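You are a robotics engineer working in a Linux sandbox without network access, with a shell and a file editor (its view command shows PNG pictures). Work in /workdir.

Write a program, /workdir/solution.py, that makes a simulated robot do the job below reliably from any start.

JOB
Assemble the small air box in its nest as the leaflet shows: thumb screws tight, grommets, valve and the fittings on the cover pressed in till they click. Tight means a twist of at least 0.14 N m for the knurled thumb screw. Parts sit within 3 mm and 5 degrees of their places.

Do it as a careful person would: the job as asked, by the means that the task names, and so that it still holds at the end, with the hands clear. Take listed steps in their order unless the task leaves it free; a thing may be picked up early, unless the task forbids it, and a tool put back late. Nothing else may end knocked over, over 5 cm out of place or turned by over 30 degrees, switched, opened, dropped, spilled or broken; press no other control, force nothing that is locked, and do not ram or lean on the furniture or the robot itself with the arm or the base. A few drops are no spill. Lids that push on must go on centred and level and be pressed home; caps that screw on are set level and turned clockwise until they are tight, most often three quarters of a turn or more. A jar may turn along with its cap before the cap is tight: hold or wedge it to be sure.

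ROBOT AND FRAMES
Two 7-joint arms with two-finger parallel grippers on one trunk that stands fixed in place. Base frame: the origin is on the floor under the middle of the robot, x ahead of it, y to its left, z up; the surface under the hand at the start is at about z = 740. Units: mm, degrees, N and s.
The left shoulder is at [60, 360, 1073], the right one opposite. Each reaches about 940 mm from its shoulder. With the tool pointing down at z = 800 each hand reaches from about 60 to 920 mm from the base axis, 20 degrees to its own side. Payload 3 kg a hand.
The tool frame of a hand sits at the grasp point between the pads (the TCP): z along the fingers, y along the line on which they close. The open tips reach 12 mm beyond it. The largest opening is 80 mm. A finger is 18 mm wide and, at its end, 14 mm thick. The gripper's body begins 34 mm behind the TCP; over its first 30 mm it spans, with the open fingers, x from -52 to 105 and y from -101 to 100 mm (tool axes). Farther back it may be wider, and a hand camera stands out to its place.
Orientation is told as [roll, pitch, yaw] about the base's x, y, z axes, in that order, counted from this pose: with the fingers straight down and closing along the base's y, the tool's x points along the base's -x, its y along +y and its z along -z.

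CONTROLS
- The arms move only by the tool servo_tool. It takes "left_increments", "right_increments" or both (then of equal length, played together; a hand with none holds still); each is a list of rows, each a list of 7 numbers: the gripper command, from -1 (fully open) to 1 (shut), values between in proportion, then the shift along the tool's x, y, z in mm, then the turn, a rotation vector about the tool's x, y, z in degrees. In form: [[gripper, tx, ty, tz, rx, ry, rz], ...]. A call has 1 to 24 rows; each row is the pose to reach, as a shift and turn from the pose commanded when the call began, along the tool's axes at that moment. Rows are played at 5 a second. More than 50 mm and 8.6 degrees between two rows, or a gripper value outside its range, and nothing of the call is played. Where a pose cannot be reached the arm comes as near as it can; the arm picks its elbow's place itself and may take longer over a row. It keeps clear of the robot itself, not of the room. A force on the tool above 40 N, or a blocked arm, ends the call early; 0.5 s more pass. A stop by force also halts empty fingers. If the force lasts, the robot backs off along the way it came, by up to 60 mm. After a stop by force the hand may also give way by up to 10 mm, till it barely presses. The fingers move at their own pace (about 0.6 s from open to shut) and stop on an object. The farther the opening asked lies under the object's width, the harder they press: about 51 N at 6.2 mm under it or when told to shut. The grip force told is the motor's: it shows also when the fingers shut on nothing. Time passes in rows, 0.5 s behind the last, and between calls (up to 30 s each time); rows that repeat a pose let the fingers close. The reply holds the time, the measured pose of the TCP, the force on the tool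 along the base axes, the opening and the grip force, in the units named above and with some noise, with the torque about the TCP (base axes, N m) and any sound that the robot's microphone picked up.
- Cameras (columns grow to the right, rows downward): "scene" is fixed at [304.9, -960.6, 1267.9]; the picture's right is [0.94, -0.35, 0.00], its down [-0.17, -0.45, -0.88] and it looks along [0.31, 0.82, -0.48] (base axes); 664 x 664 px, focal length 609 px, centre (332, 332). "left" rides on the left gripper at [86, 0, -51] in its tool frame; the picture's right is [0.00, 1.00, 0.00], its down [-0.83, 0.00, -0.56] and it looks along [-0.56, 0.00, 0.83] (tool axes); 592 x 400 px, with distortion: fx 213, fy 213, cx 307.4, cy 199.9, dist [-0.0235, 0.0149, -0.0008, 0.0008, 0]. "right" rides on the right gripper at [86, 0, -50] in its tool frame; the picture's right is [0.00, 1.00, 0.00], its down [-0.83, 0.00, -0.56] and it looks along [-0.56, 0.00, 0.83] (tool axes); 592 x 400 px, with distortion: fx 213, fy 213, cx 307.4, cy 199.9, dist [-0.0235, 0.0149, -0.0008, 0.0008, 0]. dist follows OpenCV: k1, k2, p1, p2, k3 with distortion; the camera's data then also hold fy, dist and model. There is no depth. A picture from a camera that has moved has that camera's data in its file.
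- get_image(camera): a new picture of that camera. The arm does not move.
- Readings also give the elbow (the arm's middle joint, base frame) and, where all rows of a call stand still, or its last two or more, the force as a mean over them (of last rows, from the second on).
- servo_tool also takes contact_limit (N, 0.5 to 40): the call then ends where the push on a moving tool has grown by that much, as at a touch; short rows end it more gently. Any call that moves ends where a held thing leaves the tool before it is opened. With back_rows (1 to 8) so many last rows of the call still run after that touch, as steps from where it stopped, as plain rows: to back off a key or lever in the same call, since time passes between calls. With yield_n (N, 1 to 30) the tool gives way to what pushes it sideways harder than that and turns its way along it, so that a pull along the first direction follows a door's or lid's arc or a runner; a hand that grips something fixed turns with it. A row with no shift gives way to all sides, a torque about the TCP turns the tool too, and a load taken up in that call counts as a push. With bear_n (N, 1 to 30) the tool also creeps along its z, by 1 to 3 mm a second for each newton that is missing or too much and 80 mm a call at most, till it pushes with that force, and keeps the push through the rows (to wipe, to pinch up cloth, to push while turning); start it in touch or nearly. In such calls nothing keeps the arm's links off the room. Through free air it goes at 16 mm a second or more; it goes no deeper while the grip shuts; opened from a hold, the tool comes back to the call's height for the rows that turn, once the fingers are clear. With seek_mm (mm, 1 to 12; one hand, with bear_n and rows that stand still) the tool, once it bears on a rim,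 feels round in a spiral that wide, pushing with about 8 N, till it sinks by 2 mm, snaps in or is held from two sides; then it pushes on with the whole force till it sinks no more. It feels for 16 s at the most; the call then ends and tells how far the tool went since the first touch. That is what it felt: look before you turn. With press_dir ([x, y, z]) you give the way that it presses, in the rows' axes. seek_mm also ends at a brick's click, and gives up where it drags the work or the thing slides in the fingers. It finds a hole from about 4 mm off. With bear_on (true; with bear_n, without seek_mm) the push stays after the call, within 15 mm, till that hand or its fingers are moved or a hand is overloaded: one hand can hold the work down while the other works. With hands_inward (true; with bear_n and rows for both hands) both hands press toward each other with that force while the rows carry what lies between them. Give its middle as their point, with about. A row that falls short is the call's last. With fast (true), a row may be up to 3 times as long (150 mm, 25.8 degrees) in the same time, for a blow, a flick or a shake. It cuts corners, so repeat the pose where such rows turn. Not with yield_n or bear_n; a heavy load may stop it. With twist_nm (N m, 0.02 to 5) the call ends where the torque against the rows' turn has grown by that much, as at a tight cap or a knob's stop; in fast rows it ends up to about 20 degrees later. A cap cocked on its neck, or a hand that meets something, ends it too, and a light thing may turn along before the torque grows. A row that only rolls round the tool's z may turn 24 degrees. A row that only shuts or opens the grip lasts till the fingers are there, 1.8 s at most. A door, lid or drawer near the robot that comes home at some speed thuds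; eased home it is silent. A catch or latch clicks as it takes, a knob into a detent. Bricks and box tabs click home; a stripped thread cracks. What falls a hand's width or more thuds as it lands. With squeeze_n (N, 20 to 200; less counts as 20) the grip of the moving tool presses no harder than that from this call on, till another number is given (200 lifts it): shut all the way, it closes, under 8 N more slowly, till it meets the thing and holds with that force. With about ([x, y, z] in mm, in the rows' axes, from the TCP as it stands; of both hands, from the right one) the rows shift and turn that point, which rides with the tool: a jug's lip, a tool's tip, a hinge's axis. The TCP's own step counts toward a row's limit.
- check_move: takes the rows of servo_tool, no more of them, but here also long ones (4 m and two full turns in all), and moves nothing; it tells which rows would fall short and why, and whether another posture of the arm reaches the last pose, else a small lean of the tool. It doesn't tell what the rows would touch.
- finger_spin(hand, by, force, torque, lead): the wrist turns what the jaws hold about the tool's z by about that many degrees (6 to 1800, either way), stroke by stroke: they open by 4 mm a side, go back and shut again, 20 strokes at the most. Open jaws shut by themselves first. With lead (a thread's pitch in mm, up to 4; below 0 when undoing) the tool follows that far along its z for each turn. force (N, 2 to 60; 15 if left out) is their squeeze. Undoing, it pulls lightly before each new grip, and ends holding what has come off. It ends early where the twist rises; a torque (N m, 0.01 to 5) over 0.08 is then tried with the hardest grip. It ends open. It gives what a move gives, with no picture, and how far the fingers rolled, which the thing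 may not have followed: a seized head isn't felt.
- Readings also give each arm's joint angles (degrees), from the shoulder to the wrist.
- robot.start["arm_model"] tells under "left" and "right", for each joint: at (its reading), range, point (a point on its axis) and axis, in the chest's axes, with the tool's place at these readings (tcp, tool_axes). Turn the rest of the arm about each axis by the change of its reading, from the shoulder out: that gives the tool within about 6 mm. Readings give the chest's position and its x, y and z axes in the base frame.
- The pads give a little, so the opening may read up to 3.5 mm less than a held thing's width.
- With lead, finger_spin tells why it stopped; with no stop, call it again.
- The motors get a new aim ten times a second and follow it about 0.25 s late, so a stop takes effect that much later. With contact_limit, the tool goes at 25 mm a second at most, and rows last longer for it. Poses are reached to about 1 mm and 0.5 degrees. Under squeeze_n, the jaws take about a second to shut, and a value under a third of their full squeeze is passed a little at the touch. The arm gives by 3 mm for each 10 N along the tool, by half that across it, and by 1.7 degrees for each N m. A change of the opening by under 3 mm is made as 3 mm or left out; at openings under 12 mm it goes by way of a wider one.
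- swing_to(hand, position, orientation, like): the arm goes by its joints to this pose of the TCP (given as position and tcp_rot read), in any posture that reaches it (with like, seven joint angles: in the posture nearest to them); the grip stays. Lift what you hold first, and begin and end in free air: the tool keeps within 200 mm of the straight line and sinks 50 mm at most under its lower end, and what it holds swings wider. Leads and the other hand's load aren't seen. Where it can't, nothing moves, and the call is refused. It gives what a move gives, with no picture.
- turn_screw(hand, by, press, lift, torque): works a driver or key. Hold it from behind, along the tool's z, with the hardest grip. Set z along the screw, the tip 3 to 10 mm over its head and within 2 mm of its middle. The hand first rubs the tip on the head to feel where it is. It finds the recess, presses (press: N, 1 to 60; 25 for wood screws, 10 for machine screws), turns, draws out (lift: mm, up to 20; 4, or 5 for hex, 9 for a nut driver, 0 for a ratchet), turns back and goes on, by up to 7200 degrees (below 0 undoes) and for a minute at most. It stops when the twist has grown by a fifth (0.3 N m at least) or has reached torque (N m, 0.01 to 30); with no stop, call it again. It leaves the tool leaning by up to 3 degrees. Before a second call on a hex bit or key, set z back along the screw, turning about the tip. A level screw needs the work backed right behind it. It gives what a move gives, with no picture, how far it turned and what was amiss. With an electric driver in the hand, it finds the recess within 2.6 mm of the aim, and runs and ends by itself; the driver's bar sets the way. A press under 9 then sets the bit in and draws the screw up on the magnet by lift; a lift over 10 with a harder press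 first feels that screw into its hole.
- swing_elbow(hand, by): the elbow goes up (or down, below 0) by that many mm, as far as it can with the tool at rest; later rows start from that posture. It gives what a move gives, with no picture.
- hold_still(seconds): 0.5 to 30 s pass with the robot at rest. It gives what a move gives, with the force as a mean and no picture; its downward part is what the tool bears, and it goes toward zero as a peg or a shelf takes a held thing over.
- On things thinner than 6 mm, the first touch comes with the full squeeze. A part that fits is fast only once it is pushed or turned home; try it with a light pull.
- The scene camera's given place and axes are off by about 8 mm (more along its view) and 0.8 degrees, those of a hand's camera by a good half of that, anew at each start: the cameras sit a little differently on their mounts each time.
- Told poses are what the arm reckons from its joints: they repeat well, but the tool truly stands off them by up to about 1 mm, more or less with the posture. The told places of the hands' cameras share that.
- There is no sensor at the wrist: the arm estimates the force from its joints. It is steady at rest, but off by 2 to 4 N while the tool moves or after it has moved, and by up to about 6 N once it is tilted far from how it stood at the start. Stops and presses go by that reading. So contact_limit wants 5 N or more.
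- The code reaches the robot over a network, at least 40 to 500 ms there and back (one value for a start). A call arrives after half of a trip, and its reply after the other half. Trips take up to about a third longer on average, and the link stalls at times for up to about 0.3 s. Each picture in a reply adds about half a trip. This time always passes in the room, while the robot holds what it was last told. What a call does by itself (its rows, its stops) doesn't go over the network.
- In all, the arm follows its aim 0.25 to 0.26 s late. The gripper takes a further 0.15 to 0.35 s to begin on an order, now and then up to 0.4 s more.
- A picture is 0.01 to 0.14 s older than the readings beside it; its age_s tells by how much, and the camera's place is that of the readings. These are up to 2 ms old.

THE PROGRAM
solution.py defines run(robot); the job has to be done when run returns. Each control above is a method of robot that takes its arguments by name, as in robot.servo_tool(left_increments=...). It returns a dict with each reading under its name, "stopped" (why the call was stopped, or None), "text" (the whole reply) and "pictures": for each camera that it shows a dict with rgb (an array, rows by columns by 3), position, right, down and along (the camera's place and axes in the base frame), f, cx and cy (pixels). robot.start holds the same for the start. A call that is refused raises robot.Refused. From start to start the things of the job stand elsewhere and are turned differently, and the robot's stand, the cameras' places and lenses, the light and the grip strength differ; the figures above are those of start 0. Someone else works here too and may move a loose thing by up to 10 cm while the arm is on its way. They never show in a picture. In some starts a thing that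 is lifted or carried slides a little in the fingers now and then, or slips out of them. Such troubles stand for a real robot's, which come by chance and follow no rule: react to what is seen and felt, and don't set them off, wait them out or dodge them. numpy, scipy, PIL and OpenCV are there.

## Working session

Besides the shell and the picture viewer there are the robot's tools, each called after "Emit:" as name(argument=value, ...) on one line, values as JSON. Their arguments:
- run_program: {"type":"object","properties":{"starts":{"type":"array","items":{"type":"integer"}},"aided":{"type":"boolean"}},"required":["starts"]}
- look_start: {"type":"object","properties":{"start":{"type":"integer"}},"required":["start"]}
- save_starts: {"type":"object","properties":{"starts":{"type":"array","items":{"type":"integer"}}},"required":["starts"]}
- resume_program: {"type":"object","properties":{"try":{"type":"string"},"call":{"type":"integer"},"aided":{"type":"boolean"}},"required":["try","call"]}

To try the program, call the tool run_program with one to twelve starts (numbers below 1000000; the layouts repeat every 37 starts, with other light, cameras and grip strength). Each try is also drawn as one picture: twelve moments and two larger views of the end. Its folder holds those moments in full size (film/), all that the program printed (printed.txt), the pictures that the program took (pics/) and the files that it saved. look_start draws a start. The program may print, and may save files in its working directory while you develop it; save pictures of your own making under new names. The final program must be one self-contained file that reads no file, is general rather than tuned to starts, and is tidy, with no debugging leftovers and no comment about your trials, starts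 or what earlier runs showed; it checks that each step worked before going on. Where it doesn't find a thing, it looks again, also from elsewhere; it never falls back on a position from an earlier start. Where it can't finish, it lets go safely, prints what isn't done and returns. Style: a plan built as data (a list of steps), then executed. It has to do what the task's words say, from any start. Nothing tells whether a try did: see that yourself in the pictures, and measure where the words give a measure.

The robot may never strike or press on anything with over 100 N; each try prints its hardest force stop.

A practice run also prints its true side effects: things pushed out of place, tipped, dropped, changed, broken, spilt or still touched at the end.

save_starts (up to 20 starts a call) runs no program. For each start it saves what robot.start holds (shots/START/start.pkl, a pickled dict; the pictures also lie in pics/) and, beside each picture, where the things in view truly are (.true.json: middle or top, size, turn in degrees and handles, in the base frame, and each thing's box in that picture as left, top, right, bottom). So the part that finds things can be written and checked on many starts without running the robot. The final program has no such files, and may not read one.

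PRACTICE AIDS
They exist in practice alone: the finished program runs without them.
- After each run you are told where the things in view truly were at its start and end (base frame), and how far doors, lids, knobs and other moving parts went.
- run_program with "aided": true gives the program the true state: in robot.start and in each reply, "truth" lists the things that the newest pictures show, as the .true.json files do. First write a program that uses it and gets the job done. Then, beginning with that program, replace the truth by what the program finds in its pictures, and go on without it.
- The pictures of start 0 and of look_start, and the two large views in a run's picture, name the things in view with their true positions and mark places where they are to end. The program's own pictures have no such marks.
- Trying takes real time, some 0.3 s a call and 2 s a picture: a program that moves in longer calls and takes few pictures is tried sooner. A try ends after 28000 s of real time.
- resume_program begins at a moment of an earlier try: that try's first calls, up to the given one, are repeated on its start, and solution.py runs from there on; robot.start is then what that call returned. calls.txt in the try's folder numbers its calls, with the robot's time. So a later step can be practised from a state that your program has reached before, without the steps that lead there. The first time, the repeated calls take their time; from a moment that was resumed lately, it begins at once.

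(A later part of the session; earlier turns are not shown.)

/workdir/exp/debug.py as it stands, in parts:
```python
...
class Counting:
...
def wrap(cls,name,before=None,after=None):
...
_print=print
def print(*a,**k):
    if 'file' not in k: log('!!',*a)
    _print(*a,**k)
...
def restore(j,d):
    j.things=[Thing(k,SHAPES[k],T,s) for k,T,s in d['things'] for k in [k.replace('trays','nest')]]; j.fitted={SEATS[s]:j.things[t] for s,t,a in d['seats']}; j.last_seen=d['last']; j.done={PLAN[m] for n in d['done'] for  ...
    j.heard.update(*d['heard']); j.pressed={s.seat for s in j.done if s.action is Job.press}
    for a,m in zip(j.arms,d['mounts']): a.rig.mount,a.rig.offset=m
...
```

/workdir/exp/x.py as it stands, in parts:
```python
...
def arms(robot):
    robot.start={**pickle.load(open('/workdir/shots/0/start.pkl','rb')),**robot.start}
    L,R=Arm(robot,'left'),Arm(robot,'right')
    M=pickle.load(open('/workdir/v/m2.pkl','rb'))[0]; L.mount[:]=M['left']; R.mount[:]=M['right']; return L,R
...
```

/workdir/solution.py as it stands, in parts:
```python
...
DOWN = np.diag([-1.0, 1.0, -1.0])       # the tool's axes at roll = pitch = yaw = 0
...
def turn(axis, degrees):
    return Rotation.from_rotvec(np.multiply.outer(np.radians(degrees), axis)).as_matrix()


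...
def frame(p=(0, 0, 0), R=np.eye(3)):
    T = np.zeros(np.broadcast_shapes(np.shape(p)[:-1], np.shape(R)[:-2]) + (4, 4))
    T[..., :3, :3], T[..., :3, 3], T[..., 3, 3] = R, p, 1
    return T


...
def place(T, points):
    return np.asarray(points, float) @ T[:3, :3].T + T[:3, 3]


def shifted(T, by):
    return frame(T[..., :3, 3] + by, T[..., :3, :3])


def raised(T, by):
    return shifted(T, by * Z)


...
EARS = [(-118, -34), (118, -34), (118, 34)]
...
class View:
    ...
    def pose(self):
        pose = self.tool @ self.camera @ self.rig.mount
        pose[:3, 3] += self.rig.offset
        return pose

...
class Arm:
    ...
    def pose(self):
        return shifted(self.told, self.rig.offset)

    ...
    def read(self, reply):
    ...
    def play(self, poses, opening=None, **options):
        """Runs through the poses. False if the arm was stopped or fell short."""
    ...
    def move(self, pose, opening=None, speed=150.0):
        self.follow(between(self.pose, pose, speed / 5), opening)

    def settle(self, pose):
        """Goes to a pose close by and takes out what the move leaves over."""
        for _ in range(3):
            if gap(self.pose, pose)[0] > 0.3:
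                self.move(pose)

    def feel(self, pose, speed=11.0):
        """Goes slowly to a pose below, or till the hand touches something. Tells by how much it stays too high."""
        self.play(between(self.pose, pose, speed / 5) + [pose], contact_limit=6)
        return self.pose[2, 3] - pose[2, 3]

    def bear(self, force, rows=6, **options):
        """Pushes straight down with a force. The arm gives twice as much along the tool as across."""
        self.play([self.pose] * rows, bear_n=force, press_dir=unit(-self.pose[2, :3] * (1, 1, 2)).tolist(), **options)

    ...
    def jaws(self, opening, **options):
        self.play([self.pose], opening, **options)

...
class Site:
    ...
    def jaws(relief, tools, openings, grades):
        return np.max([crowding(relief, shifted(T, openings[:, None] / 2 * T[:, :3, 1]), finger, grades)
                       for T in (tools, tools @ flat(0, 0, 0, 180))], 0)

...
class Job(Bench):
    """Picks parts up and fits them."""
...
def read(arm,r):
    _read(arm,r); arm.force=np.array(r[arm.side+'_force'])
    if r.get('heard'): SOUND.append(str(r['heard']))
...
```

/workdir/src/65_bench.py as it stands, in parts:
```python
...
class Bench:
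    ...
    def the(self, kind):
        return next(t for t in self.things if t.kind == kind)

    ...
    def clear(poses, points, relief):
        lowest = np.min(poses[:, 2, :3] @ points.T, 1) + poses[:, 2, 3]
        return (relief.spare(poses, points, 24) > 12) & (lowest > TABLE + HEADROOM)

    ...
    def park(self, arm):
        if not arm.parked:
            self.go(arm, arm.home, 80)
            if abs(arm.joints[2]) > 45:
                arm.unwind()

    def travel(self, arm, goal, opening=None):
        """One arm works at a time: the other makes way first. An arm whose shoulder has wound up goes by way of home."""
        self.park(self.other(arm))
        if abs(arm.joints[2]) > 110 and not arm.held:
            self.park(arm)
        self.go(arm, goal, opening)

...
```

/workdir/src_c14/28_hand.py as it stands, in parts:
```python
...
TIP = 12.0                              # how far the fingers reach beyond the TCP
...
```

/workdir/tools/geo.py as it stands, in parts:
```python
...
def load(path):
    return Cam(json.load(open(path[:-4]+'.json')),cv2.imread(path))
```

```bash
cd /workdir; cat > exp/k0.py <<'E'
OUT=open('out.txt','w')
def out(*a): _print(*a,file=OUT,flush=True)
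SOUND=[]
def _snd(c,r,arm,rep):
    if rep.get('heard'): SOUND.append(str(rep['heard']))
    if rep.get('stopped') and 'touch' not in rep['stopped']: SOUND.append('<'+rep['stopped'][:60]+'>')
wrap(Arm,'read',after=_snd)
def snd():
    s=' '.join(SOUND); SOUND.clear(); return s
def variant():
    L=open('/workdir/queue').read().split('\n'); open('/workdir/queue','w').write('\n'.join(L[1:])); out('VARIANT',L[0]); return L[0].split()
def begin(robot,run,n):
    d=pickle.load(open(f'/workdir/runs/{run}/state{n}.pkl','rb')); robot.start={**d['start'],**robot.start}
    ST['start']={k:v for k,v in robot.start.items() if k not in('pictures','truth')}
    job=Job(Counting(robot),Counter(s.seat.kind for s in PLAN if s.action is Job.fit_part)); ST['job']=job
    global RESUME; RESUME=(run,n); restore(job,d); SOUND.clear(); return job
def tr(job,*names):
    p=job.arms[0].robot.get_image(camera='scene'); t=p['truth']; t=t['things'] if isinstance(t,dict) else t; H=job.the('housing').pose
    if p.get('heard'): SOUND.append(str(p['heard']))
    return ' '.join(n[:2]+' '+' '.join("%.0f,%.0f,%.0ft%sy%.0f"%(*x['centre'],x.get('tilt'),x['yaw']) for x in t if n in x['name'] and x['centre'][2]>760 and np.linalg.norm(x['centre'][:2]-H[:2,3])<135) for n in names)
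E
cat > exp/k1.py <<'E'
def touches(job,A,top,n,m):
    T=frame(top+TIP*Z,turn(Z,-90 if A.side=='left' else 90)@DOWN)
    job.travel(A,raised(T,12),0)
    for k in range(n+m):
        h=A.feel(raised(T,-4))-4; s=f'feel {h:.1f} {(A.pose-T)[:2,3]} {snd()}'
        if k>=n: A.bear(30,8); s+=f' | bear {(A.pose-T)[:3,3]} F{A.force} {snd()}'
        A.move(raised(T,8),speed=70); s+=' | up '+snd(); A.play([A.pose]*12); out(s,'| wait',tr(job,'bush','grommet','housing'),snd())
def run(robot):
    V=variant(); job=begin(robot,'054_start167',7); A,B=job.arms; A.asked=0; out(A.pose[:3,3],B.pose[:3,3],tr(job,'grommet','housing'))
    H=job.the('housing').pose; ear=lambda k,z:place(H,np.array((*EARS[k],z),float))
    if V[0]=='A':
        keep=A.pose; A.move(raised(A.pose,100)); A.move(shifted(A.pose,(0,300,0)))
        touches(job,B,ear(0,35.4),4,2); job.park(B); A.move(raised(keep,100)); A.move(raised(keep,30)); A.settle(raised(keep,25)); A.feel(keep)
    A.jaws(27); A.move(raised(A.pose,25),speed=70); A.play([A.pose]*12); out('released',tr(job,'bush','grommet','housing'),snd())
    touches(job,A,ear(0,43.5),4,4)
E
cat > tools/mkk.sh <<'E'
mkk(){ cat src/[1-8]*.py exp/debug.py exp/k0.py $1 > solution.py; python3 -c "import solution"; }
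E
. tools/mkk.sh; mkk exp/k1.py; printf 'B\nA\n' > queue; grep -n "^TIP\|def fingertips" -A3 src/28_hand.py; grep -n "def travel" -A30 src/65_bench.py
```

```text
5:TIP = 12.0                              # how far the fingers reach beyond the TCP
6-
7-
8-def finger_boxes(opening):
--
32:def fingertips(point, leans):
33-    """Tool poses, turned every way, that put the shut fingertips on a point: flat, or with an edge where the hand leans."""
34-    R = (turn(Z, np.arange(0, 360, 15))[:, None] @ turn(Y, np.array(leans)) @ DOWN).reshape(-1, 3, 3)
35-    return frame(point - TIP * R[:, :, 2] + 9 * np.sign(R[:, 2:, 0].round(2)) * R[:, :, 0], R)
115:    def travel(self, arm, goal, opening=None):
116-        """One arm works at a time: the other makes way first. An arm whose shoulder has wound up goes by way of home."""
117-        self.park(self.other(arm))
118-        if abs(arm.joints[2]) > 110 and not arm.held:
119-            self.park(arm)
120-        self.go(arm, goal, opening)
121-
122-    def look_round(self, arm, points, distances, count, relief):
123-        """So many pictures that show the points well and from different sides."""
124-        cells = np.unique(np.round((points - points.mean(0))[:, :2] / (0.45 * distances[0])), axis=0, return_inverse=True)[1].ravel()
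125-        aims = np.array([points[cells == k].mean(0) for k in range(cells.max() + 1)])
126-        R = (turn(Z, np.arange(0, 360, 30))[:, None] @ turn(Y, np.array([-25, -8, 10])) @ DOWN).reshape(-1, 3, 3)
127-        tools = np.concatenate([frame(aims[:, None] - R @ (CAMERA + d * SIGHT), R).reshape(-1, 4, 4) for d in distances])
128-        tools = tools[(arm.chain.solve(tools)[1] > 8) & self.clear(tools, HAND, self.relief())]
129-        postures, points = arm.chain.solve(np.concatenate([tools, [arm.pose]]))[0], points.astype("f4")
130-        rays = points - (tools[:, None, :3, :3] @ CAMERA + tools[:, None, :3, 3]).astype("f4")
131-        right, down, along = np.moveaxis(rays @ (tools[:, :3, :3] @ OPTICS.T).astype("f4"), -1, 0)
132-        shown = (abs(right) < 1.05 * along) & (down > -0.8 * along) & (down < 0.22 * along)
133-        for share in (0.03, 0.06, 0.1, 0.15, 0.21, 0.28, 0.4):
134-            shown &= relief.at(points - share * rays) < points[:, 2] - share * rays[..., 2]
135-        worth, rays = shown * np.minimum(distances[0] / np.linalg.norm(rays, axis=-1), 1) ** 2, unit(rays)
136-        gains, chosen = worth / (1 + abs(postures[:-1] - postures[-1]).max(1, keepdims=True) / 500).astype("f4"), []
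137-        while len(chosen) < count and gains.any():
138-            chosen.append(np.argmax(gains.sum(1)))
139-            gains *= 1 - worth[chosen[-1]] * (0.3 + 0.7 * np.sum(rays * rays[chosen[-1]], -1).clip(0) ** 6)
140-            gains[chosen[-1]] = 0
141-        views, here = [], -1
142-        while chosen:
143-            here = min(chosen, key=lambda c: max(gap(arm.pose, tools[c])[0] / 5, *abs(postures[c] - postures[here])))
144-            chosen.remove(here)
145-            with contextlib.suppress(Setback):
```

Emit:
resume_program(try="054_start167", call=442, aided=true)

```text
start 167: the program ran to its end; ended at 836 s after 43 calls; force stops 0; side effects: ab bush is still touched; picture: runs/071_start167/film.png
truly, at the start (base frame, mm): water baffle middle [697.0, -282.0, 753.0], turned 0.0 degrees; support grid middle [655.0, 291.0, 744.0], turned -13.0 degrees; small filter element middle [448.0, 226.0, 758.0], turned -76.0 degrees; small air box cover middle [466.0, -354.0, 769.0], turned -115.0 degrees; brass bush middle [605.0, 126.0, 752.0], turned 163.0 degrees; brass bush middle [809.0, -282.0, 752.0], turned -31.0 degrees; brass bush middle [634.0, -293.0, 752.0], turned 102.0 degrees; flow straightener middle [623.0, -481.0, 753.0], turned -170.0 degrees; mounting grommet middle [718.0, 253.0, 750.0], turned 65.0 degrees; mounting grommet middle [655.0, 219.0, 749.0], turned 26.0 degrees; mounting grommet middle [752.0, 180.0, 749.0], turned 143.0 degrees; knurled thumb screw middle [755.0, 108.0, 748.0], turned 12.0 degrees; knurled thumb screw middle [748.0, -26.0, 765.0], turned -90.0 degrees; knurled thumb screw middle [698.0, -24.0, 765.0], turned -144.0 degrees; knurled thumb screw middle [745.0, -168.0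, 765.0], turned -157.0 degrees; drain valve middle [692.0, 204.0, 749.0], turned -8.0 degrees
truly, at the end (base frame, mm): water baffle middle [697.0, -282.0, 753.0], turned 0.0 degrees; support grid middle [661.0, 530.0, 744.0], turned 0.0 degrees; small filter element middle [448.0, 226.0, 758.0], turned -76.0 degrees; small air box cover middle [466.0, -354.0, 769.0], turned -115.0 degrees; brass bush middle [526.0, 68.0, 770.0], turned 27.0 degrees; brass bush middle [809.0, -282.0, 752.0], turned -31.0 degrees; brass bush middle [634.0, -293.0, 752.0], turned 102.0 degrees; flow straightener middle [623.0, -481.0, 753.0], turned -170.0 degrees; mounting grommet middle [526.0, -168.0, 767.0], turned 8.0 degrees; mounting grommet middle [527.0, 68.0, 766.0], turned 25.0 degrees; mounting grommet middle [594.0, -168.0, 767.0], turned 74.0 degrees; knurled thumb screw middle [755.0, 108.0, 748.0], turned 12.0 degrees; knurled thumb screw middle [748.0, -26.0, 765.0], turned -90.0 degrees; knurled thumb screw middle [698.0, -24.0, 765.0], turned -144.0 degrees; knurled thumb screw middle [745.0, -168.0, 765.0], turned -157.0 degrees; drain valve middle [692.0, 204.0, 749.0], turned -8.0 degrees
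```

Emit:
resume_program(try="054_start167", call=442, aided=true)

```text
start 167: the program ran to its end; ended at 908 s after 83 calls; force stops 0; side effects: none; picture: runs/072_start167/film.png
truly, at the start (base frame, mm): water baffle middle [697.0, -282.0, 753.0], turned 0.0 degrees; support grid middle [655.0, 291.0, 744.0], turned -13.0 degrees; small filter element middle [448.0, 226.0, 758.0], turned -76.0 degrees; small air box cover middle [466.0, -354.0, 769.0], turned -115.0 degrees; brass bush middle [605.0, 126.0, 752.0], turned 163.0 degrees; brass bush middle [809.0, -282.0, 752.0], turned -31.0 degrees; brass bush middle [634.0, -293.0, 752.0], turned 102.0 degrees; flow straightener middle [623.0, -481.0, 753.0], turned -170.0 degrees; mounting grommet middle [718.0, 253.0, 750.0], turned 65.0 degrees; mounting grommet middle [655.0, 219.0, 749.0], turned 26.0 degrees; mounting grommet middle [752.0, 180.0, 749.0], turned 143.0 degrees; knurled thumb screw middle [755.0, 108.0, 748.0], turned 12.0 degrees; knurled thumb screw middle [748.0, -26.0, 765.0], turned -90.0 degrees; knurled thumb screw middle [698.0, -24.0, 765.0], turned -144.0 degrees; knurled thumb screw middle [745.0, -168.0, 765.0], turned -157.0 degrees; drain valve middle [692.0, 204.0, 749.0], turned -8.0 degrees
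truly, at the end (base frame, mm): water baffle middle [697.0, -282.0, 753.0], turned 0.0 degrees; support grid middle [661.0, 530.0, 744.0], turned 0.0 degrees; small filter element middle [448.0, 226.0, 758.0], turned -76.0 degrees; small air box cover middle [466.0, -354.0, 769.0], turned -115.0 degrees; brass bush middle [424.0, 472.0, 746.0], turned 42.0 degrees; brass bush middle [809.0, -282.0, 752.0], turned -31.0 degrees; brass bush middle [634.0, -293.0, 752.0], turned 102.0 degrees; flow straightener middle [623.0, -481.0, 753.0], turned -170.0 degrees; mounting grommet middle [525.0, -168.0, 766.0], turned 8.0 degrees; mounting grommet middle [527.0, 68.0, 766.0], turned 24.0 degrees; mounting grommet middle [593.0, -168.0, 766.0], turned 74.0 degrees; knurled thumb screw middle [755.0, 108.0, 748.0], turned 12.0 degrees; knurled thumb screw middle [748.0, -26.0, 765.0], turned -90.0 degrees; knurled thumb screw middle [698.0, -24.0, 765.0], turned -144.0 degrees; knurled thumb screw middle [745.0, -168.0, 765.0], turned -157.0 degrees; drain valve middle [692.0, 204.0, 749.0], turned -8.0 degrees
```

```bash
cd /workdir; cat runs/07[12]_start167/out.txt | cut -c1-330
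```

```text
VARIANT B
[526.3  68.7 792.3] [ 359.7 -470.2 1009.2] gr 526,-168,766t0y8 526,68,766t0y24 594,-168,766t0y74 ho 
released bu 526,68,771t0y28 gr 526,-168,766t0y8 526,68,766t0y24 594,-168,766t0y74 ho  
feel -0.1 [0.1 0.1] <stopped in row 9 (left hand): the force on the tool changed > | up  | wait bu 526,68,771t0y28 gr 526,-168,766t0y8 526,68,766t0y24 594,-168,766t0y74 ho  
feel -0.0 [-0.   0.3] <stopped in row 6 (left hand): the force on the tool changed > | up  | wait bu 526,68,771t0y28 gr 526,-168,766t0y8 526,68,766t0y24 594,-168,766t0y74 ho  
feel -0.2 [-0.1  0.1] <stopped in row 6 (left hand): the force on the tool changed > | up  | wait bu 526,68,771t0y28 gr 526,-168,766t0y8 526,68,766t0y24 594,-168,766t0y74 ho  
feel -0.2 [ 0.1 -0.6] <stopped in row 6 (left hand): the force on the tool changed > | up  | wait bu 526,68,771t0y27 gr 526,-168,766t0y8 526,68,766t0y24 594,-168,766t0y74 ho  
feel -0.3 [ 0.1 -0.4] <stopped in row 6 (left hand): the force on the tool changed > | bear [ 0.4 -0.6 -0.6] F[-8.3  5.4 29.5]  | up  | wait bu 526,68,770t0y27 gr 526,-168,767t0y8 527,68,766t0y24 594,-168,767t0y74 ho  
feel -0.4 [ 0.3 -0.7] <stopped in row 3 (left hand): the force on the tool changed > | bear [ 0.5 -0.8 -0.6] F[-9.8  7.4 30.2]  | up  | wait bu 526,68,770t0y27 gr 526,-168,767t0y8 527,68,766t0y24 594,-168,767t0y74 ho  
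feel -0.4 [ 0.4 -0.5] <stopped in row 3 (left hand): the force on the tool changed > | bear [ 0.5 -0.6 -0.6] F[-10.1   6.7  29.8]  | up  | wait bu 526,68,770t0y28 gr 526,-168,767t0y8 527,68,766t0y25 594,-168,767t0y74 ho  
feel -0.4 [ 0.4 -0.6] <stopped in row 3 (left hand): the force on the tool changed > | bear [ 0.5 -0.6 -0.6] F[-9.9  6.7 29.7]  | up  | wait bu 526,68,770t0y27 gr 526,-168,767t0y8 527,68,766t0y25 594,-168,767t0y74 ho  
VARIANT A
[526.3  68.7 792.3] [ 359.7 -470.2 1009.2] gr 526,-168,766t0y8 526,68,766t0y24 594,-168,766t0y74 ho 
feel -0.0 [-0.4  0.5] thud <stopped in row 8 (right hand): the force on the tool changed> | up  | wait bu  gr 525,-168,766t0y8 526,68,766t0y24 593,-168,766t0y74 ho  
feel 0.1 [0.5 0.7] <stopped in row 6 (right hand): the force on the tool changed> | up  | wait bu  gr 525,-168,766t0y8 526,68,766t0y24 593,-168,766t0y74 ho  
feel 0.3 [-0.4 -0.3] <stopped in row 6 (right hand): the force on the tool changed> | up  | wait bu  gr 525,-168,766t0y8 526,68,766t0y24 593,-168,766t0y74 ho  
feel 0.1 [0.7 0.1] <stopped in row 6 (right hand): the force on the tool changed> | up  | wait bu  gr 525,-168,766t0y8 526,68,766t0y24 593,-168,766t0y74 ho  
feel 0.2 [-0.2 -0.1] <stopped in row 6 (right hand): the force on the tool changed> | bear [-0.1  0.  -0. ] F[-11.7  -9.2  30.2]  | up  | wait bu  gr 525,-168,767t0y8 526,68,766t0y24 593,-168,767t0y74 ho  
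feel 0.2 [0.2 0. ] <stopped in row 3 (right hand): the force on the tool changed> | bear [ 0.3  0.1 -0. ] F[-11.4  -8.7  31.2]  | up  | wait bu  gr 525,-168,767t0y8 526,68,766t0y24 593,-168,767t0y74 ho  
released bu  gr 525,-168,766t0y8 527,68,766t0y24 593,-168,766t0y74 ho  <stopped in row 10 (left hand): the force on the tool changed>
feel -3.3 [-0.1 -0.1]  | up  | wait bu  gr 525,-168,766t0y8 527,68,766t0y24 593,-168,766t0y74 ho  
feel -3.9 [0.2 0.2]  | up  | wait bu  gr 525,-168,766t0y8 527,68,766t0y24 593,-168,766t0y74 ho  
feel -3.3 [-0.1 -0.7]  | up  | wait bu  gr 525,-168,766t0y8 527,68,766t0y24 593,-168,766t0y74 ho  
feel -3.5 [-0.6  0.4]  | up  | wait bu  gr 525,-168,766t0y8 527,68,766t0y24 593,-168,766t0y74 ho  
feel -3.6 [-0.1 -0.3]  | bear [ 0.2 -0.4 -8.1] F[-10.3   7.4  31.4]  | up  | wait bu  gr 525,-168,766t0y8 527,68,766t0y24 593,-168,766t0y74 ho  
feel -4.2 [ 0.1 -0.6]  | bear [ 0.1 -0.6 -8.2] F[-10.6   7.3  30.8]  | up  | wait bu  gr 525,-168,766t0y8 527,68,766t0y24 593,-168,766t0y74 ho  
feel -3.8 [ 0.2 -0.2]  | bear [ 0.1 -0.2 -8.1] F[-9.2  6.9 28.1]  | up  | wait bu  gr 525,-168,766t0y8 527,68,766t0y24 593,-168,766t0y74 ho  
feel -3.5 [0.4 1. ]  | bear [ 0.4  0.6 -8.2] F[-9.2  6.4 29.4]  | up  | wait bu  gr 525,-168,766t0y8 527,68,766t0y24 593,-168,766t0y74 ho  
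```

```bash
cd /workdir; diff <(sed -n '/^class Job/,/development only/p' runs/052_start157/solution.py) <(sed -n '/^class Job/,/development only/p' runs/054_start167/solution.py) | cut -c1-170 | grep -v "^[0-9]\|^---" | head -210
```

```text
<     def target(self, seat, arms, choice=None):
<         end = site(self.seated(seat, seat.let_go), arms, self.relief(), self.sore, choice)
>     def target(self, seat, arms, choice=None, thing=None):
>         end = site(self.seated(seat, seat.let_go), arms, self.relief(thing), self.sore, choice)
<         wide, count = (600, 4) if HANDLING[kind].large else (450, 2)
>         box, rounds = ((x - 240, x + 200, y - 600, y + 600), 2) if HANDLING[kind].large else ((x - 200, x + 100, y - 450, y + 450), 1)
<                 for spot in free_spots(kind, self.arms, relief, (x - 240, x + 100, y - wide, y + wide), count)
<                 for thing, price in resting(kind, spot, as_it_is)]
>                 for spot in free_spots(kind, self.arms, relief, box, rounds)
>                 for thing, price in resting(kind, spot, as_it_is) if relief.at(thing.skin, 10).max() == TABLE]
<             if relief.at(thing.middle, 26) < thing.pose[2, 3] + seat.entry + 2:
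>             if relief.at(thing.middle, 26) < thing.pose[2, 3] + seat.entry + 3 and not self.the("nest").shape.blocks(
>                     place(seat.pose, thing.shape.skin), 1).any():
<         start, lying = [site(thing, self.arms, self.relief(), self.sore)], thing.pose[:3, :3]
<         ends = [self.target(seat, self.arms)] if seat else self.table_sites(thing.kind, self.arms)
>         rolls = HANDLING[thing.kind].rolls if thing.pose[2, 3] < TABLE + 1.2 and tilt(thing.pose) < 8 else (0,)
>         start, lying = [site(thing, self.arms, self.relief(), self.sore, rolls=rolls)], thing.pose[:3, :3]
>         ends = [self.target(seat, self.arms, None, thing)] if seat else self.table_sites(thing.kind, self.arms)
<         if effort > 5.5 and not HANDLING[thing.kind].large:
>         if effort > 5.5 and thing.shape.radius < 50:
<     def grip(self, arm, kind, width):
>     @staticmethod
>     def grip(arm, kind, width):
<         for opening in () if handling.squash else (width + 3.2, width - 0.2):
>         if handling.soft:
>             return arm.squash(width)
>         for opening in (width + 3.2, width - 0.2):
<         for _ in range(1 + bool(handling.squash)):
<             arm.jaws(handling.squash * width, squeeze_n=handling.squeeze)
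<         return arm.grip_force > 3.5 and arm.opening < width + 2.5 and (handling.squash or arm.opening > width - 4.5)
>         arm.jaws(0, squeeze_n=handling.squeeze)
>         return arm.grip_force > 3.5 and width - 4.5 < arm.opening < width + 2.5
<             if high() < seat.let_go + 2 or shallow and (sinks() or sinks(seek_mm=3)):
>             if high() < min(seat.let_go + 2, seat.entry - 2) or shallow and (sinks() or sinks(seek_mm=3)):
>     def drag(self, thing):
>         """Draws a part out of a tight spot, or into easier reach. False if there is no way to do so."""
>         found = stroke(thing, self.arms, self.relief(thing), self.sore, self.random)
>         if found:
>             arm, tool, shift = found
>             self.sore.append(tool)
>             self.travel(arm, raised(tool, 14), 0)
>             if arm.feel(raised(tool, -3)) < 6:
>                 start = arm.pose
>                 arm.play(between(start, shifted(start, shift), 5), contact_limit=15)
>                 thing.pose = shifted(thing.pose, (arm.pose - start)[:3, 3] * (0.8, 0.8, 0))
>             arm.move(raised(arm.pose, 25), speed=70)
>             self.forget(thing)
>             next(self.search(thing.kind))
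>         return bool(found)
> 
<         for other in sorted((t for t in self.loose() if t is not thing and distance(t) < 110), key=distance):
>         for other in sorted((t for t in self.loose() if t is not thing and distance(t) < 160), key=distance):
>             failures = sum(np.linalg.norm(tool[:3, 3] - thing.middle) < 30 for tool in self.sore)
>             if (not way or way[0].effort > 4 and failures % 3 == 2) and self.drag(thing):
>                 raise Setback(f"the {thing.kind} had to be drawn into the open first")
<         if not seat.push and seat.kind != "screw" and not self.locate(thing, seat):     # the others are checked by touch
>         if thing.shape.radius > 50 and not self.locate(thing, seat):        # the others are checked in later steps
<                       or step.action is Job.press and np.allclose(step.seat.pose[:2, 3], seat.pose[:2, 3])}
>                       or step.action is Job.press and step.seat.lines_up(seat)}
<             postures, room = arm.chain.solve(np.concatenate([tools, [arm.pose]]))
>             postures, room = arm.chain.solve(np.concatenate([tools, [arm.pose]]))[0], arm.chain.leeway(tools)
<                           + np.where(room[:-1] > 0, 5 * (1 - room[:-1] / 40).clip(0) ** 2, np.inf))
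>                           + np.where(room > 0, 5 * (1 - room / 40).clip(0) ** 2, np.inf))
<         """Pushes a part home with the shut fingertips, harder and harder till it has clicked."""
<         thing, home = self.fitted[seat], self.seated(seat)
>         """Pushes a part home with the shut fingertips, harder and harder till it has clicked. A grommet may bear its bush."""
>         upper = next((other for other in self.fitted if other.kind == "bush" and other.lines_up(seat)), seat)
>         thing, home = self.fitted[upper], self.seated(upper)
>         if seat in self.pressed:
>             self.inspect(upper)
<             for pace in (1, 2.5, 4.5) if seat.rest else ():
>             for pace in (1, 2.5, 4.5) if upper.rest else ():
<             raise self.unfit(arm, seat, f"the {seat.kind} does not sit as deep as it should")
>             raise self.unfit(arm, upper, f"the {upper.kind} does not sit as deep as it should")
< BUSHES = [Seat("bush", "housing", flat(*ear, 18.5), entry=16.9, let_go=7, push=30) for ear in EARS]
< BAFFLE = Seat("baffle", "housing", flat(-18, 0, 11), entry=22.3, let_go=1)
> BUSHES = [Seat("bush", "housing", flat(*ear, 18.5), entry=16.9, let_go=7) for ear in EARS]
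> BAFFLE = Seat("baffle", "housing", flat(-18, 0, 11), entry=22.3, let_go=2.5)
< GRID = Seat("grid", "housing", flat(0, 0, 33.7), entry=28.3, let_go=1)
< FILTER = Seat("filter", "housing", flat(0, 0, 44), entry=18, let_go=1)
< COVER = Seat("cover", "housing", flat(0, 0, 63.1), entry=4.5, let_go=0.5)
> GRID = Seat("grid", "housing", flat(0, 0, 33.7), entry=28.3, let_go=3)
> FILTER = Seat("filter", "housing", flat(0, 0, 44), entry=18, let_go=3)
> COVER = Seat("cover", "housing", flat(0, 0, 63.1), entry=4.5, let_go=2.2)
<     *steps(GROMMETS + BUSHES, Job.fit_part, Job.press),
>     *steps(GROMMETS, Job.fit_part, Job.press),
>     *steps(BUSHES, Job.fit_part),
```

```bash
cd /workdir; cat src/60_plan.py
```

```text
# ------------------------------------------------------------ planning grasps

@dataclass(frozen=True)
class Grip:
    """Two faces of a part: their middle, the part's axis that joins them, their distance and half their length."""
    middle: tuple
    axis: str
    width: float
    half: float
    price: float = 0.0


@dataclass(frozen=True)
class Handling:
    """How a kind of part is gripped and set down."""
    grips: tuple
    symmetry: int = 24      # how many turns about its axis look alike
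    rests: tuple = (0, 90)  # the tilts at which it may be set down on the table
    rights: float = 8       # how far off such a tilt it may be let go
    squeeze: float = 30
    soft: bool = False
    shaky: float = 0        # the price of standing it on the table, where it may topple
    large: bool = False
    holes: tuple = ()       # where its underside comes to lie when it is stood in a hole of the trays
    rolls: tuple = (0,)     # by how much the jaws may be askew as they close, so that the part tips into line


def waist(z0, z1, width, price=0.0):
    return Grip((0, 0, (z0 + z1) / 2), "y", width, (z1 - z0) / 2, price)


def ends(height, half):
    return Grip((0, 0, height / 2), "z", height, half, 0.8)


HANDLING = {
    "grommet": Handling((waist(10.1, 18, 21.6), waist(0, 10, 13, 0.8), ends(18, 6)), rests=(0, 90, 180), rights=16, soft=True),
    "bush": Handling((waist(17.1, 25, 13.4), waist(2, 14, 7.2, 0.8), ends(25, 3.5)), rests=(80,), rights=16),
    "valve": Handling((waist(8, 18, 15.5), waist(0, 8, 9.2, 0.8), ends(18, 4.5)), rests=(0, 90, 180), soft=True),
    "baffle": Handling((Grip((0, 0, 18), "x", 11.8, 4), *(Grip((0, s * 32, 16), "x", 2.5, 5, 1.5) for s in SIGNS),
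                        *(Grip((s * 4.6, 0, 18), "y", 39.4, 4, 2) for s in SIGNS)),
                       2, (0, 72), 0, shaky=4, holes=((231.8, 137.1, 2),), rolls=(0, -9, 9, -18, 18, -27, 27)),
    "grid": Handling((waist(1, 9, 10.7), *(Grip((s * 42, 0, 5), "y", 10.7, 4, 1.5) for s in SIGNS),
                      *(Grip((0, s * 53.8, 4.6), "y", 3.5, 4, 4) for s in SIGNS),
                      *(Grip((s * 27.9, t * 18, 4.5), "x", 2.5, 3.5, 4) for s in SIGNS for t in SIGNS)),
                     2, (0,), 0, 40, large=True),
    "filter": Handling((waist(23.5, 36, 10.5),), 2, (0,), 0, 40, large=True),
    "cover": Handling((Grip((*TUBE, 48), "x", 44, 9),), 1, (0,), 0, 50, large=True),
    "screw": Handling((waist(32.6, 43, 21.3), waist(16.5, 27, 11, 0.8), ends(43, 2.4)), rests=(75,), rights=16, squeeze=40),
    "bung": Handling((waist(11, 21, 15.7), waist(0, 7, 10.5, 0.8), ends(21, 5)), rests=(0, 98, 180)),
    "elbow": Handling((waist(13, 27, 15.7), Grip((9, 0, 21.9), "x", 33.7, 5), ends(30.5, 5)), 1, (90,), squeeze=40,
                      holes=((254, 185, 4.3), (-24, 142.3, 11.3), (-120, 142.3, 11.3))),
    "sensor": Handling((waist(11.1, 24.1, 18.1), Grip((7, 0, 18.8), "x", 40, 4.3), ends(24.1, 4.3)), 1, (0, 90), squeeze=40),
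    "straightener": Handling((waist(14, 26, 11.9), waist(0, 13.5, 39.2, 0.8)), rests=(0,)),
    "cap": Handling((waist(12.8, 26.2, 41.3), waist(2, 12, 55.1, 1.5)), rests=(0,)),
}
OPENINGS = ((14, 0), (8, 0.4), (4.5, 1.5))      # how much wider than the part the jaws may open, and at what price

@functools.cache
def grasps_of(kind):
    """The ways to grip a part: tool poses in its frame, widths, and prices for how poorly the pads lie on it."""
    handling, found = HANDLING[kind], []
    for grip in handling.grips:
        closing, boxes = {"x": turn(Z, 90), "y": np.eye(3), "z": turn(X, 90)}[grip.axis], finger_boxes(grip.width + 1)
        skin = SHAPES[kind].skin - grip.middle
        skin = skin[(abs(skin @ closing[:, 1]) > grip.width / 2) & (np.linalg.norm(skin, axis=1) < 65)]
        leans = np.arange(-180, 180, 15 if grip.price else 7.5)
        leans = leans[abs(leans) < (5 if grip.axis == "z" and handling.symmetry > 2 else 50 if handling.large else 181)]
        flips = (0, 180) if handling.symmetry == 1 or grip.axis == "z" else (0,)
        offsets = (0, -2.5, 2.5, -5, 5) + (-7.5, 7.5) * (kind == "baffle")
        for flip, lean, x, z in itertools.product(flips, leans, offsets, (5.5, 7.5, 9.5, 11.5)):
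            R = closing @ turn(Z, flip) @ turn(Y, lean) @ DOWN
            line = np.linspace(-grip.half, grip.half, 21)[:, None] * (closing[:, 2] @ R) + (x, 0, z)
            on_pad = np.mean((abs(line[:, 0]) < 9) & (line[:, 2] < TIP))
            points = (skin @ R + (x, 0, z))[:, None]
            if on_pad * grip.half > 1.6 and not np.all((points > boxes[:, 0] - 0.3) & (points < boxes[:, 1] + 0.3), -1).any():
                found.append((frame(grip.middle - R @ (x, 0, z), R), grip.width,
                              grip.price + 3 * (1 - on_pad) ** 2 + 0.2 * (x / 5) ** 2 + 0.02 * z))
    return tuple(map(np.array, zip(*found)))


@dataclass(eq=False)
class Site:
    """Where a part is, or is to go, and for each arm and grasp the price, pose and opening with which it is held there."""
    thing: Thing
    grasps: tuple
    prices: np.ndarray
    tools: np.ndarray
    openings: np.ndarray
    pinched: bool = False   # the hold is not on two faces, so the part may turn in it
    seat: object = None     # the seat that it is in, if it is in one


def stance_prices(tools, room, sore):
    """For each arm, the price of tool poses: for leaning, for being near its limits, and for having failed before."""
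    lean, roll = angle(tools[:, :3, 2], -Z), angle(tools[:, :3, 1], Z) - 90
    failed = sum(np.all(abs(tools - tool)[:, :3] < (0.3, 0.3, 0.3, 20), (1, 2)) for tool in sore)
    return np.where(room > 0, 0.6 * (lean / 45) ** 2 + (roll / 22) ** 2 + 3 * failed + 2.5 * (1 - room / 24).clip(0) ** 2, np.inf)


def site(thing, arms, relief, sore=(), choice=None, slack=0, price=0.0, rolls=(0,)):
    """Works out a site for a choice of grasps, or for all. The hand may lean off a grasp by up to the slack, and roll."""
    choice = choice or grasps_of(thing.kind)
    (grasps, widths, _), symmetry, pose = choice, HANDLING[thing.kind].symmetry, thing.pose
    if symmetry > 2:
        level = (Y if abs(tilt(pose) - 90) > 82 else np.cross(Z, pose[:3, 2])) @ pose[:3, :3]
        pose = pose @ flat(0, 0, 0, np.degrees(np.arctan2(-level[0], level[1])))
    held = (pose @ frame(R=turn(Z, np.arange(symmetry) * 360 / symmetry)))[:, None] @ grasps
    k, held, relief = np.nonzero(held[..., 2, 2] < 0)[1], held[held[..., 2, 2] < 0], relief.near(thing.middle, [thing])
    found = Site(thing, choice, np.full((len(arms), len(grasps)), np.inf), np.zeros((len(arms), len(grasps), 4, 4)),
                 np.zeros((len(arms), len(grasps))))
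    for off, roll in itertools.product(range(-slack, slack + 1, 8), rolls):
        tools = held @ twisted(np.eye(4), turn(Y, off) @ turn(X, roll), 8 * Z)
        i = np.flatnonzero((angle(tools[:, :3, 2], -Z) < 84) & (abs(angle(tools[:, :3, 1], Z) - 90) < 40))
        i = i[relief.spare(tools[i], BODY[::11], 0) > 0]
        room = np.array([arm.chain.leeway(tools[i]) for arm in arms])
        i, room = i[room.max(0) > 0], room[:, room.max(0) > 0]
        tools, fingers, openings = tools[i], np.full(len(i), np.inf), np.zeros(len(i))
        body = price + abs(off) / 11 + abs(roll) / 11 + relief.crowding(tools, BODY, BODY_GRADES)
        for width, (wider, extra) in itertools.product(set(widths), OPENINGS):
            j, opening = np.flatnonzero((widths[k[i]] == width) & (body < np.inf) & (fingers > extra)), max(width + wider, 12)
            tried = extra + relief.crowding(tools[j], finger_points(opening), FINGER_GRADES)
            j, tried = j[tried < fingers[j]], tried[tried < fingers[j]]
            fingers[j], openings[j] = tried, opening
        for a, prices in enumerate(body + fingers + stance_prices(tools, room, sore)):
            j = np.argsort(prices)
            j = j[np.unique(k[i][j], return_index=True)[1]]
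            j = j[prices[j] < found.prices[a, k[i][j]]]
            found.prices[a, k[i][j]], found.tools[a, k[i][j]], found.openings[a, k[i][j]] = prices[j], tools[j], openings[j]
    return found


def pad_contacts(points):
    """For sets of points in the tool frame: their least and greatest y between the pads, and a price for a poor hold."""
    x, y, z = np.moveaxis(points, -1, 0)
    inside, ends, centres, price = np.minimum(9 - abs(x), np.minimum(TIP - z, z + 6)), [], [], 0
    for sign in (-1, 1):
        outer, pad, core = (np.where(inside > margin, sign * y, -99) for margin in (-1.2, 0, 1.8))
        weights = np.exp((pad - pad.max(1, keepdims=True)) / 0.6)
        ends.append(sign * pad.max(1))
        centres.append(np.c_[np.sum(weights * x, 1), np.sum(weights * z, 1)] / weights.sum(1, keepdims=True))
        slope, depth = (outer.max(1) - core.max(1)) / 3, np.max(inside * (weights > 0.25), 1)
        price += 4 * slope ** 2 + 0.1 * (6.5 - depth).clip(0) ** 2
    width = ends[1] - ends[0]
    askew = np.linalg.norm(centres[1] - centres[0], axis=1) / np.maximum(width, 1)
    return *ends, np.minimum(price + 5 * askew ** 2, 60) + 3 * (6.5 - width).clip(0, 9)


def pinch(thing, arms, bare, sore, random):
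    """A site for a part in a tight spot, with one hold: the best that a random search over the hand's poses finds."""
    def crowding(relief, poses, points, grades):
        prices = relief.crowding(poses, points, grades)
        prices[prices == np.inf] = 14 - relief.spare(poses[prices == np.inf], points[::3], grades[-1][0]).clip(-30, 0) / 2
        return prices

    def jaws(relief, tools, openings, grades):
        return np.max([crowding(relief, shifted(T, openings[:, None] / 2 * T[:, :3, 1]), finger, grades)
                       for T in (tools, tools @ flat(0, 0, 0, 180))], 0)

    def rate(genes):
        """A gene: yaw, lean and roll, a point near the fingertips, how far off centre the part is, and the play."""
        R = turn(Z, genes[:, 0]) @ turn(Y, genes[:, 1]) @ turn(X, genes[:, 2]) @ DOWN
        tcp = genes[:, 3:6] - 8 * R[:, :, 2]
        low, high, hold = pad_contacts((skin - tcp[:, None].astype("f4")) @ R.astype("f4"))
        tools = frame(tcp + ((low + high) / 2 + genes[:, 6])[:, None] * R[:, :, 1], R)
        widths, play = (high - low).clip(0), genes[:, 7].clip(3, 14)
        openings = (widths + play + 2 * abs(genes[:, 6])).clip(12, 80)
        prices = hold + 0.3 * abs(genes[:, 6]) + 1.5 * ((14 - play) / 9.5) ** 3 + crowding(relief, tools, BODY, BODY_GRADES) \
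            + jaws(relief, tools, openings, FINGER_GRADES) + 0.5 * jaws(bare, tools, widths, FINGER_GRADES[2:])
        room = np.array([arm.chain.leeway(tools) for arm in arms])
        return prices + stance_prices(tools, room.clip(0.01), sore) + (room <= 0) * (14 - room / 5), tools, widths, openings

    skin, finger = thing.skin.astype("f4"), finger_points(0)[finger_points(0)[:, 1] >= 0]
    bare, relief = bare.near(thing.middle), bare.near(thing.middle, [thing])
    genes = np.c_[random.uniform((0, -45, -35), (360, 70, 35), (3000, 3)), random.choice(skin, 3000), np.tile((0, 6), (3000, 1))]
    prices = np.concatenate([rate(batch)[0].min(0) for batch in np.split(genes, 6)])
    for count in np.geomspace(250, 8, 24).astype(int):      # each of the best goes on to the best of its offspring
        genes, prices = genes[np.argsort(prices)[:count]], np.sort(prices)[:count]
        scales = random.choice((0.25, 0.6, 1.5), (500 // count, count, 1)) * (8, 6, 5, 1.8, 1.8, 1.8, 0.5, 2)
        brood = genes + scales * random.normal(size=scales.shape)
        tried = np.vstack([prices, rate(brood.reshape(-1, 8))[0].min(0).reshape(-1, count)])
        genes, prices = np.vstack([genes[None], brood])[tried.argmin(0), np.arange(count)], tried.min(0)
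    best = genes[[np.argmin(prices)]]
    prices, tools, widths, openings = rate(best)
    grasps = inverse(thing.pose) @ tools @ frame(-best[0, 6] * Y)
    return Site(thing, (grasps, widths, np.zeros(1)), np.where(prices < 14, prices, np.inf),
                np.array([tools] * len(arms)), np.array([openings] * len(arms)), True)


def stroke(thing, arms, bare, sore, random):
    """An arm, a tool pose and a shift that draw a part to where it is easier to grip, with the shut fingertips on its top."""
    def rate(tools):
        return bare.crowding(tools, BODY, BODY_GRADES) + bare.crowding(tools, finger_points(0), FINGER_GRADES) \
            + stance_prices(tools, np.array([arm.chain.leeway(tools) for arm in arms]), sore)

    def drawback(shift):
        end, trail = thing.at(shifted(thing.pose, shift)), skin + shift * np.linspace(0.1, 1, 10)[:, None, None]
        blocked = np.mean(bare.at(trail) > trail[..., 2] + 1.5)
        reach = max(arm.chain.solve(frame(end.middle[None], DOWN))[1][0] for arm in arms)
        return 30 * blocked - min(reach, 20) / 20 + sum(np.mean(bare.at(end.skin, d) > skin[:, 2].min() + 3) for d in (10, 25, 50)) \
            + (min(site(end, arms, bare).prices.min(), 12) if blocked < 0.15 else 12)

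    bare, own, skin, top = bare.near(thing.middle, reach=430), Relief([thing]), thing.skin, thing.skin[:, 2].max()
    points = random.choice(skin[skin[:, 2] > top - 3], 100) + random.uniform(-8, 8, (100, 3))
    tools = np.concatenate([fingertips(point, (0, -15, 15, -30, 30, 45, 58)) for point in points])
    tools = shifted(tools, -own.spare(tools, finger_points(0), 0)[:, None] * Z)
    own.heights[own.heights < top - 3] = 0
    tools = tools[own.spare(tools, finger_points(0), 0) < 0.3]
    aside = np.linalg.norm((tools[:, :3, 3] + TIP * tools[:, :3, 2] - thing.middle)[:, :2], axis=1) / 8
    shifts = np.array([d * turn(Z, a) @ X for d in (30, 60, 90) for a in range(0, 360, 20)])
    drawbacks, found = np.array([drawback(shift) for shift in shifts]), [(np.inf,)]
    drawbacks[drawbacks > drawback(0 * X) - 0.3] = np.inf
    for k in np.argsort(rate(tools).min(0) + aside)[:40]:
        prices = rate(shifted(tools[k], shifts * np.linspace(0, 1, 4)[:, None, None]).reshape(-1, 4, 4))
        prices = 0.5 * prices.reshape(len(arms), 4, -1).max(1) + aside[k] + drawbacks
        arm, shift = np.unravel_index(np.argmin(prices), prices.shape)
        found.append((prices[arm, shift], arms[arm], tools[k], shifts[shift]))
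    return min(found, key=lambda entry: entry[0])[1:]


@dataclass(eq=False)
class Move:
    """A part carried from one site to another with one grasp."""
    start: Site
    end: Site

    def __post_init__(self):
        prices = self.start.prices + self.end.prices + self.start.grasps[2]
        self.arm, k = np.unravel_index(np.argmin(prices), prices.shape)
        self.price, self.grasp, self.width = prices[self.arm, k], self.start.grasps[0][k], self.start.grasps[1][k]
        self.effort = self.start.prices[self.arm, k] + self.start.grasps[2][k]
        self.take, self.opening, self.give = self.start.tools[self.arm, k], self.start.openings[self.arm, k], self.end.tools[self.arm, k]


def free_spots(kind, arms, relief, box, rounds):
    """Places on the table with much room around them: in easy reach of both arms if there is such a place, and of each."""
    points = lattice(box, [TABLE], 20).reshape(-1, 3).astype(float)
    room = np.sum([relief.at(points, within) == TABLE for within in range(20, 141, 20)], 0) * 20.0
    reach = np.array([arm.chain.solve(frame(points + 20 * Z, DOWN))[1] for arm in arms]).clip(-20, 30)
    room[room < 0.6 * SHAPES[kind].radius + 10] = -np.inf
    for weights in ((3, 3), (4, 0.5), (0.5, 4)) * rounds:
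        if room.max() > 0:
            spot = points[np.argmax(room + weights @ reach)]
            room[np.linalg.norm(points - spot, axis=1) < 90] = -np.inf
            yield spot


def resting(kind, spot, as_it_is=None):
    """The poses in which a part may be set down on a spot, with prices. It may also be let go as it is turned, a little above."""
    shape, handling = SHAPES[kind], HANDLING[kind]
    ways = [(turn(Y if handling.symmetry == 2 else X, side * lean), 0)
            for lean in handling.rests for side in SIGNS[:1 + (handling.symmetry == 1 and lean > 0)]]
    for lying, drop in ways + [(as_it_is, drop) for drop in (1, 6, 12) if as_it_is is not None]:
        for yaw in [0] if handling.symmetry > 2 and abs(lying[2, 2]) > 0.9999 else range(0, 360, 30):
            R = turn(Z, yaw) @ lying
            pose = frame(spot - R @ shape.middle * (1, 1, 0) + Z * (drop - np.min(shape.skin @ R[2])), R)
            yield Thing(kind, shape, pose), handling.shaky * (lying[2, 2] > 0.9) + 2 * bool(drop) + drop / 3


def cheapest_way(starts, ends, stops=(), toll=2.0):
    """The cheapest chain of moves from one of the starts to one of the ends, by way of stops at a toll each.
    A stop is a pair of sites: for setting the part down, and for taking it up again."""
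    def price(way):
        return sum(move.price + toll for move in way)

    ways, found = {start: [] for start in starts}, []
    for _ in range(3):
        found += [way + [Move(here, end)] for here, way in ways.items() for end in ends]
        ways = {up: min((way + [Move(here, down)] for here, way in ways.items()), key=price) for down, up in stops}
    return min((way for way in found if price(way) < np.inf), key=price, default=None)
```

```bash
cd /workdir; for r in 042_start117 042_start122 054_start167 054_start161 054_start164 054_start158; do echo $r; grep "STEP.*\(start_screw\|tighten\)\| spin [0-9-]\|heard.*pop\|seat cover" runs/$r/log.txt | sed 's/ cpu.*//;s/ other.*//;s/screw try/t/;s/  */ /g' | cut -d']' -f2- | tr '\n' ';' | cut -c1-900; echo; done; python3 -c "
import pickle;d=pickle.load(open('runs/054_start167/state7.pkl','rb'));print(d['start']['arm_model']['left']['range'])"
```

```text
042_start117
 seat cover [-1. 0.4 0.5] tilt 0.3 yaw 0.42; seat cover [-1. 0.2 -0.4] tilt 0.2 yaw 0.22; STEP 21 start_screw t 1; spin 900.0 z843.5; seat cover [-0.1 0.4 0.7] tilt 0.3 yaw 0.01; STEP 24 start_screw t 1; spin 900.0 z844.3; seat cover [ 0.3 -0.1 0.9] tilt 0.3 yaw 0.19; STEP 27 start_screw t 1; spin 900.0 z842.0; seat cover [-0.4 -0. 0.8] tilt 0.2 yaw -0.03; STEP 30 start_screw t 1; spin 900.0 z844.2; STEP 31 tighten t 1; spin 950.0 z841.8; spin 135.0 z841.3; STEP 32 tighten t 1; heard pop; spin 410.0 z843.3; spin 647.0 z842.3;

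042_start122
 heard pop; seat cover [-1.2 0.9 0.5] tilt 0.2 yaw 0.09; seat cover [-0.8 1. 0.6] tilt 0.1 yaw 0.13; STEP 21 start_screw t 1; spin 900.0 z844.2; seat cover [-0.6 0.9 0.2] tilt 0.1 yaw -0.28; STEP 24 start_screw t 1; spin 900.0 z843.4; seat cover [-0.1 0.4 0.3] tilt 0.1 yaw 0.11; STEP 27 start_screw t 1; spin 900.0 z844.4; seat cover [ 0.2 -0.2 0.5] tilt 0.1 yaw -0.04; STEP 30 start_screw t 1; spin 900.0 z843.4; STEP 31 tighten t 1; heard pop; spin 859.0 z842.7; spin 2.0 z842.7; spin 11.0 z842.5; spin 2.0 z842.5; STEP 31 tighten t 2; spin 220.0 z843.2; STEP 32 tighten t 1; spin 1040.0 z840.1; spin 32.0 z840.3; STEP 33 tighten t 1; spin 1000.0 z841.4; spin 87.0 z841.4; STEP 34 tighten t 1; spin 960.0 z842.3; spin 118.0 z842.4;

054_start167
 heard pop; heard pop; heard pop; seat cover [ 0.2 -0.2 0.6] tilt 0.1 yaw 0.04; seat cover [ 0.2 -0.5 0.2] tilt 0.1 yaw 0.05; STEP 24 start_screw t 1; spin 900.0 z843.4; seat cover [-0. -0.4 0.4] tilt 0.1 yaw -0.08; STEP 27 start_screw t 1; spin 900.0 z843.5; seat cover [ 0. -1. 0.3] tilt 0.1 yaw -0.05; STEP 30 start_screw t 1; spin 900.0 z843.3; seat cover [ 0.2 -0.3 0.2] tilt 0.1 yaw 0.02; STEP 33 start_screw t 1; spin 900.0 z844.3; STEP 34 tighten t 1; spin 1020.0 z841.2; spin 42.0 z841.5; STEP 35 tighten t 1; spin 1071.0 z841.9; STEP 36 tighten t 1; heard pop; spin 970.0 z839.6; spin 95.0 z839.8;

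054_start161
 heard pop, pop; seat cover [-0.4 -0.1 0.9] tilt 0.2 yaw -0.18; seat cover [-0.7 -0. 0.5] tilt 0.2 yaw -0.05; STEP 24 start_screw t 1; heard pop, pop; spin 90.0 z846.3; seat cover [ 0.8 -0.5 0.3] tilt 0.1 yaw 0.80; STEP 27 start_screw t 1; spin 900.0 z844.0; seat cover [-0.6 -0.2 -0.1] tilt 0.2 yaw 0.01;

054_start164
 seat cover [-0.4 0.1 -0.3] tilt 0.1 yaw 0.18; seat cover [-0.3 -0.4 -0. ] tilt 0.2 yaw 0.23; STEP 24 start_screw t 1; seat cover [-0.3 0.1 -0. ] tilt 0.0 yaw 0.26; STEP 24 start_screw t 2; spin 900.0 z844.4; seat cover [-0.2 -0.3 0.5] tilt 0.2 yaw 0.02; heard pop; STEP 27 start_screw t 1; spin 900.0 z843.4; seat cover [ 0. -0. 0.4] tilt 0.3 yaw 0.02; STEP 30 start_screw t 1; heard pop; spin 900.0 z845.1;

054_start158
 seat cover [-0.4 -0.8 0.2] tilt 0.1 yaw 0.47; seat cover [-0.3 -0.8 0.2] tilt 0.1 yaw 0.43; STEP 24 start_screw t 1; heard pop; spin 900.0 z842.8; heard pop; heard pop;

[[-164.0, 164.0], [-99.0, 99.0], [-164.0, 164.0], [6.0, 174.0], [-164.0, 164.0], [-33.0, 179.0], [-209.0, 119.0]]
```

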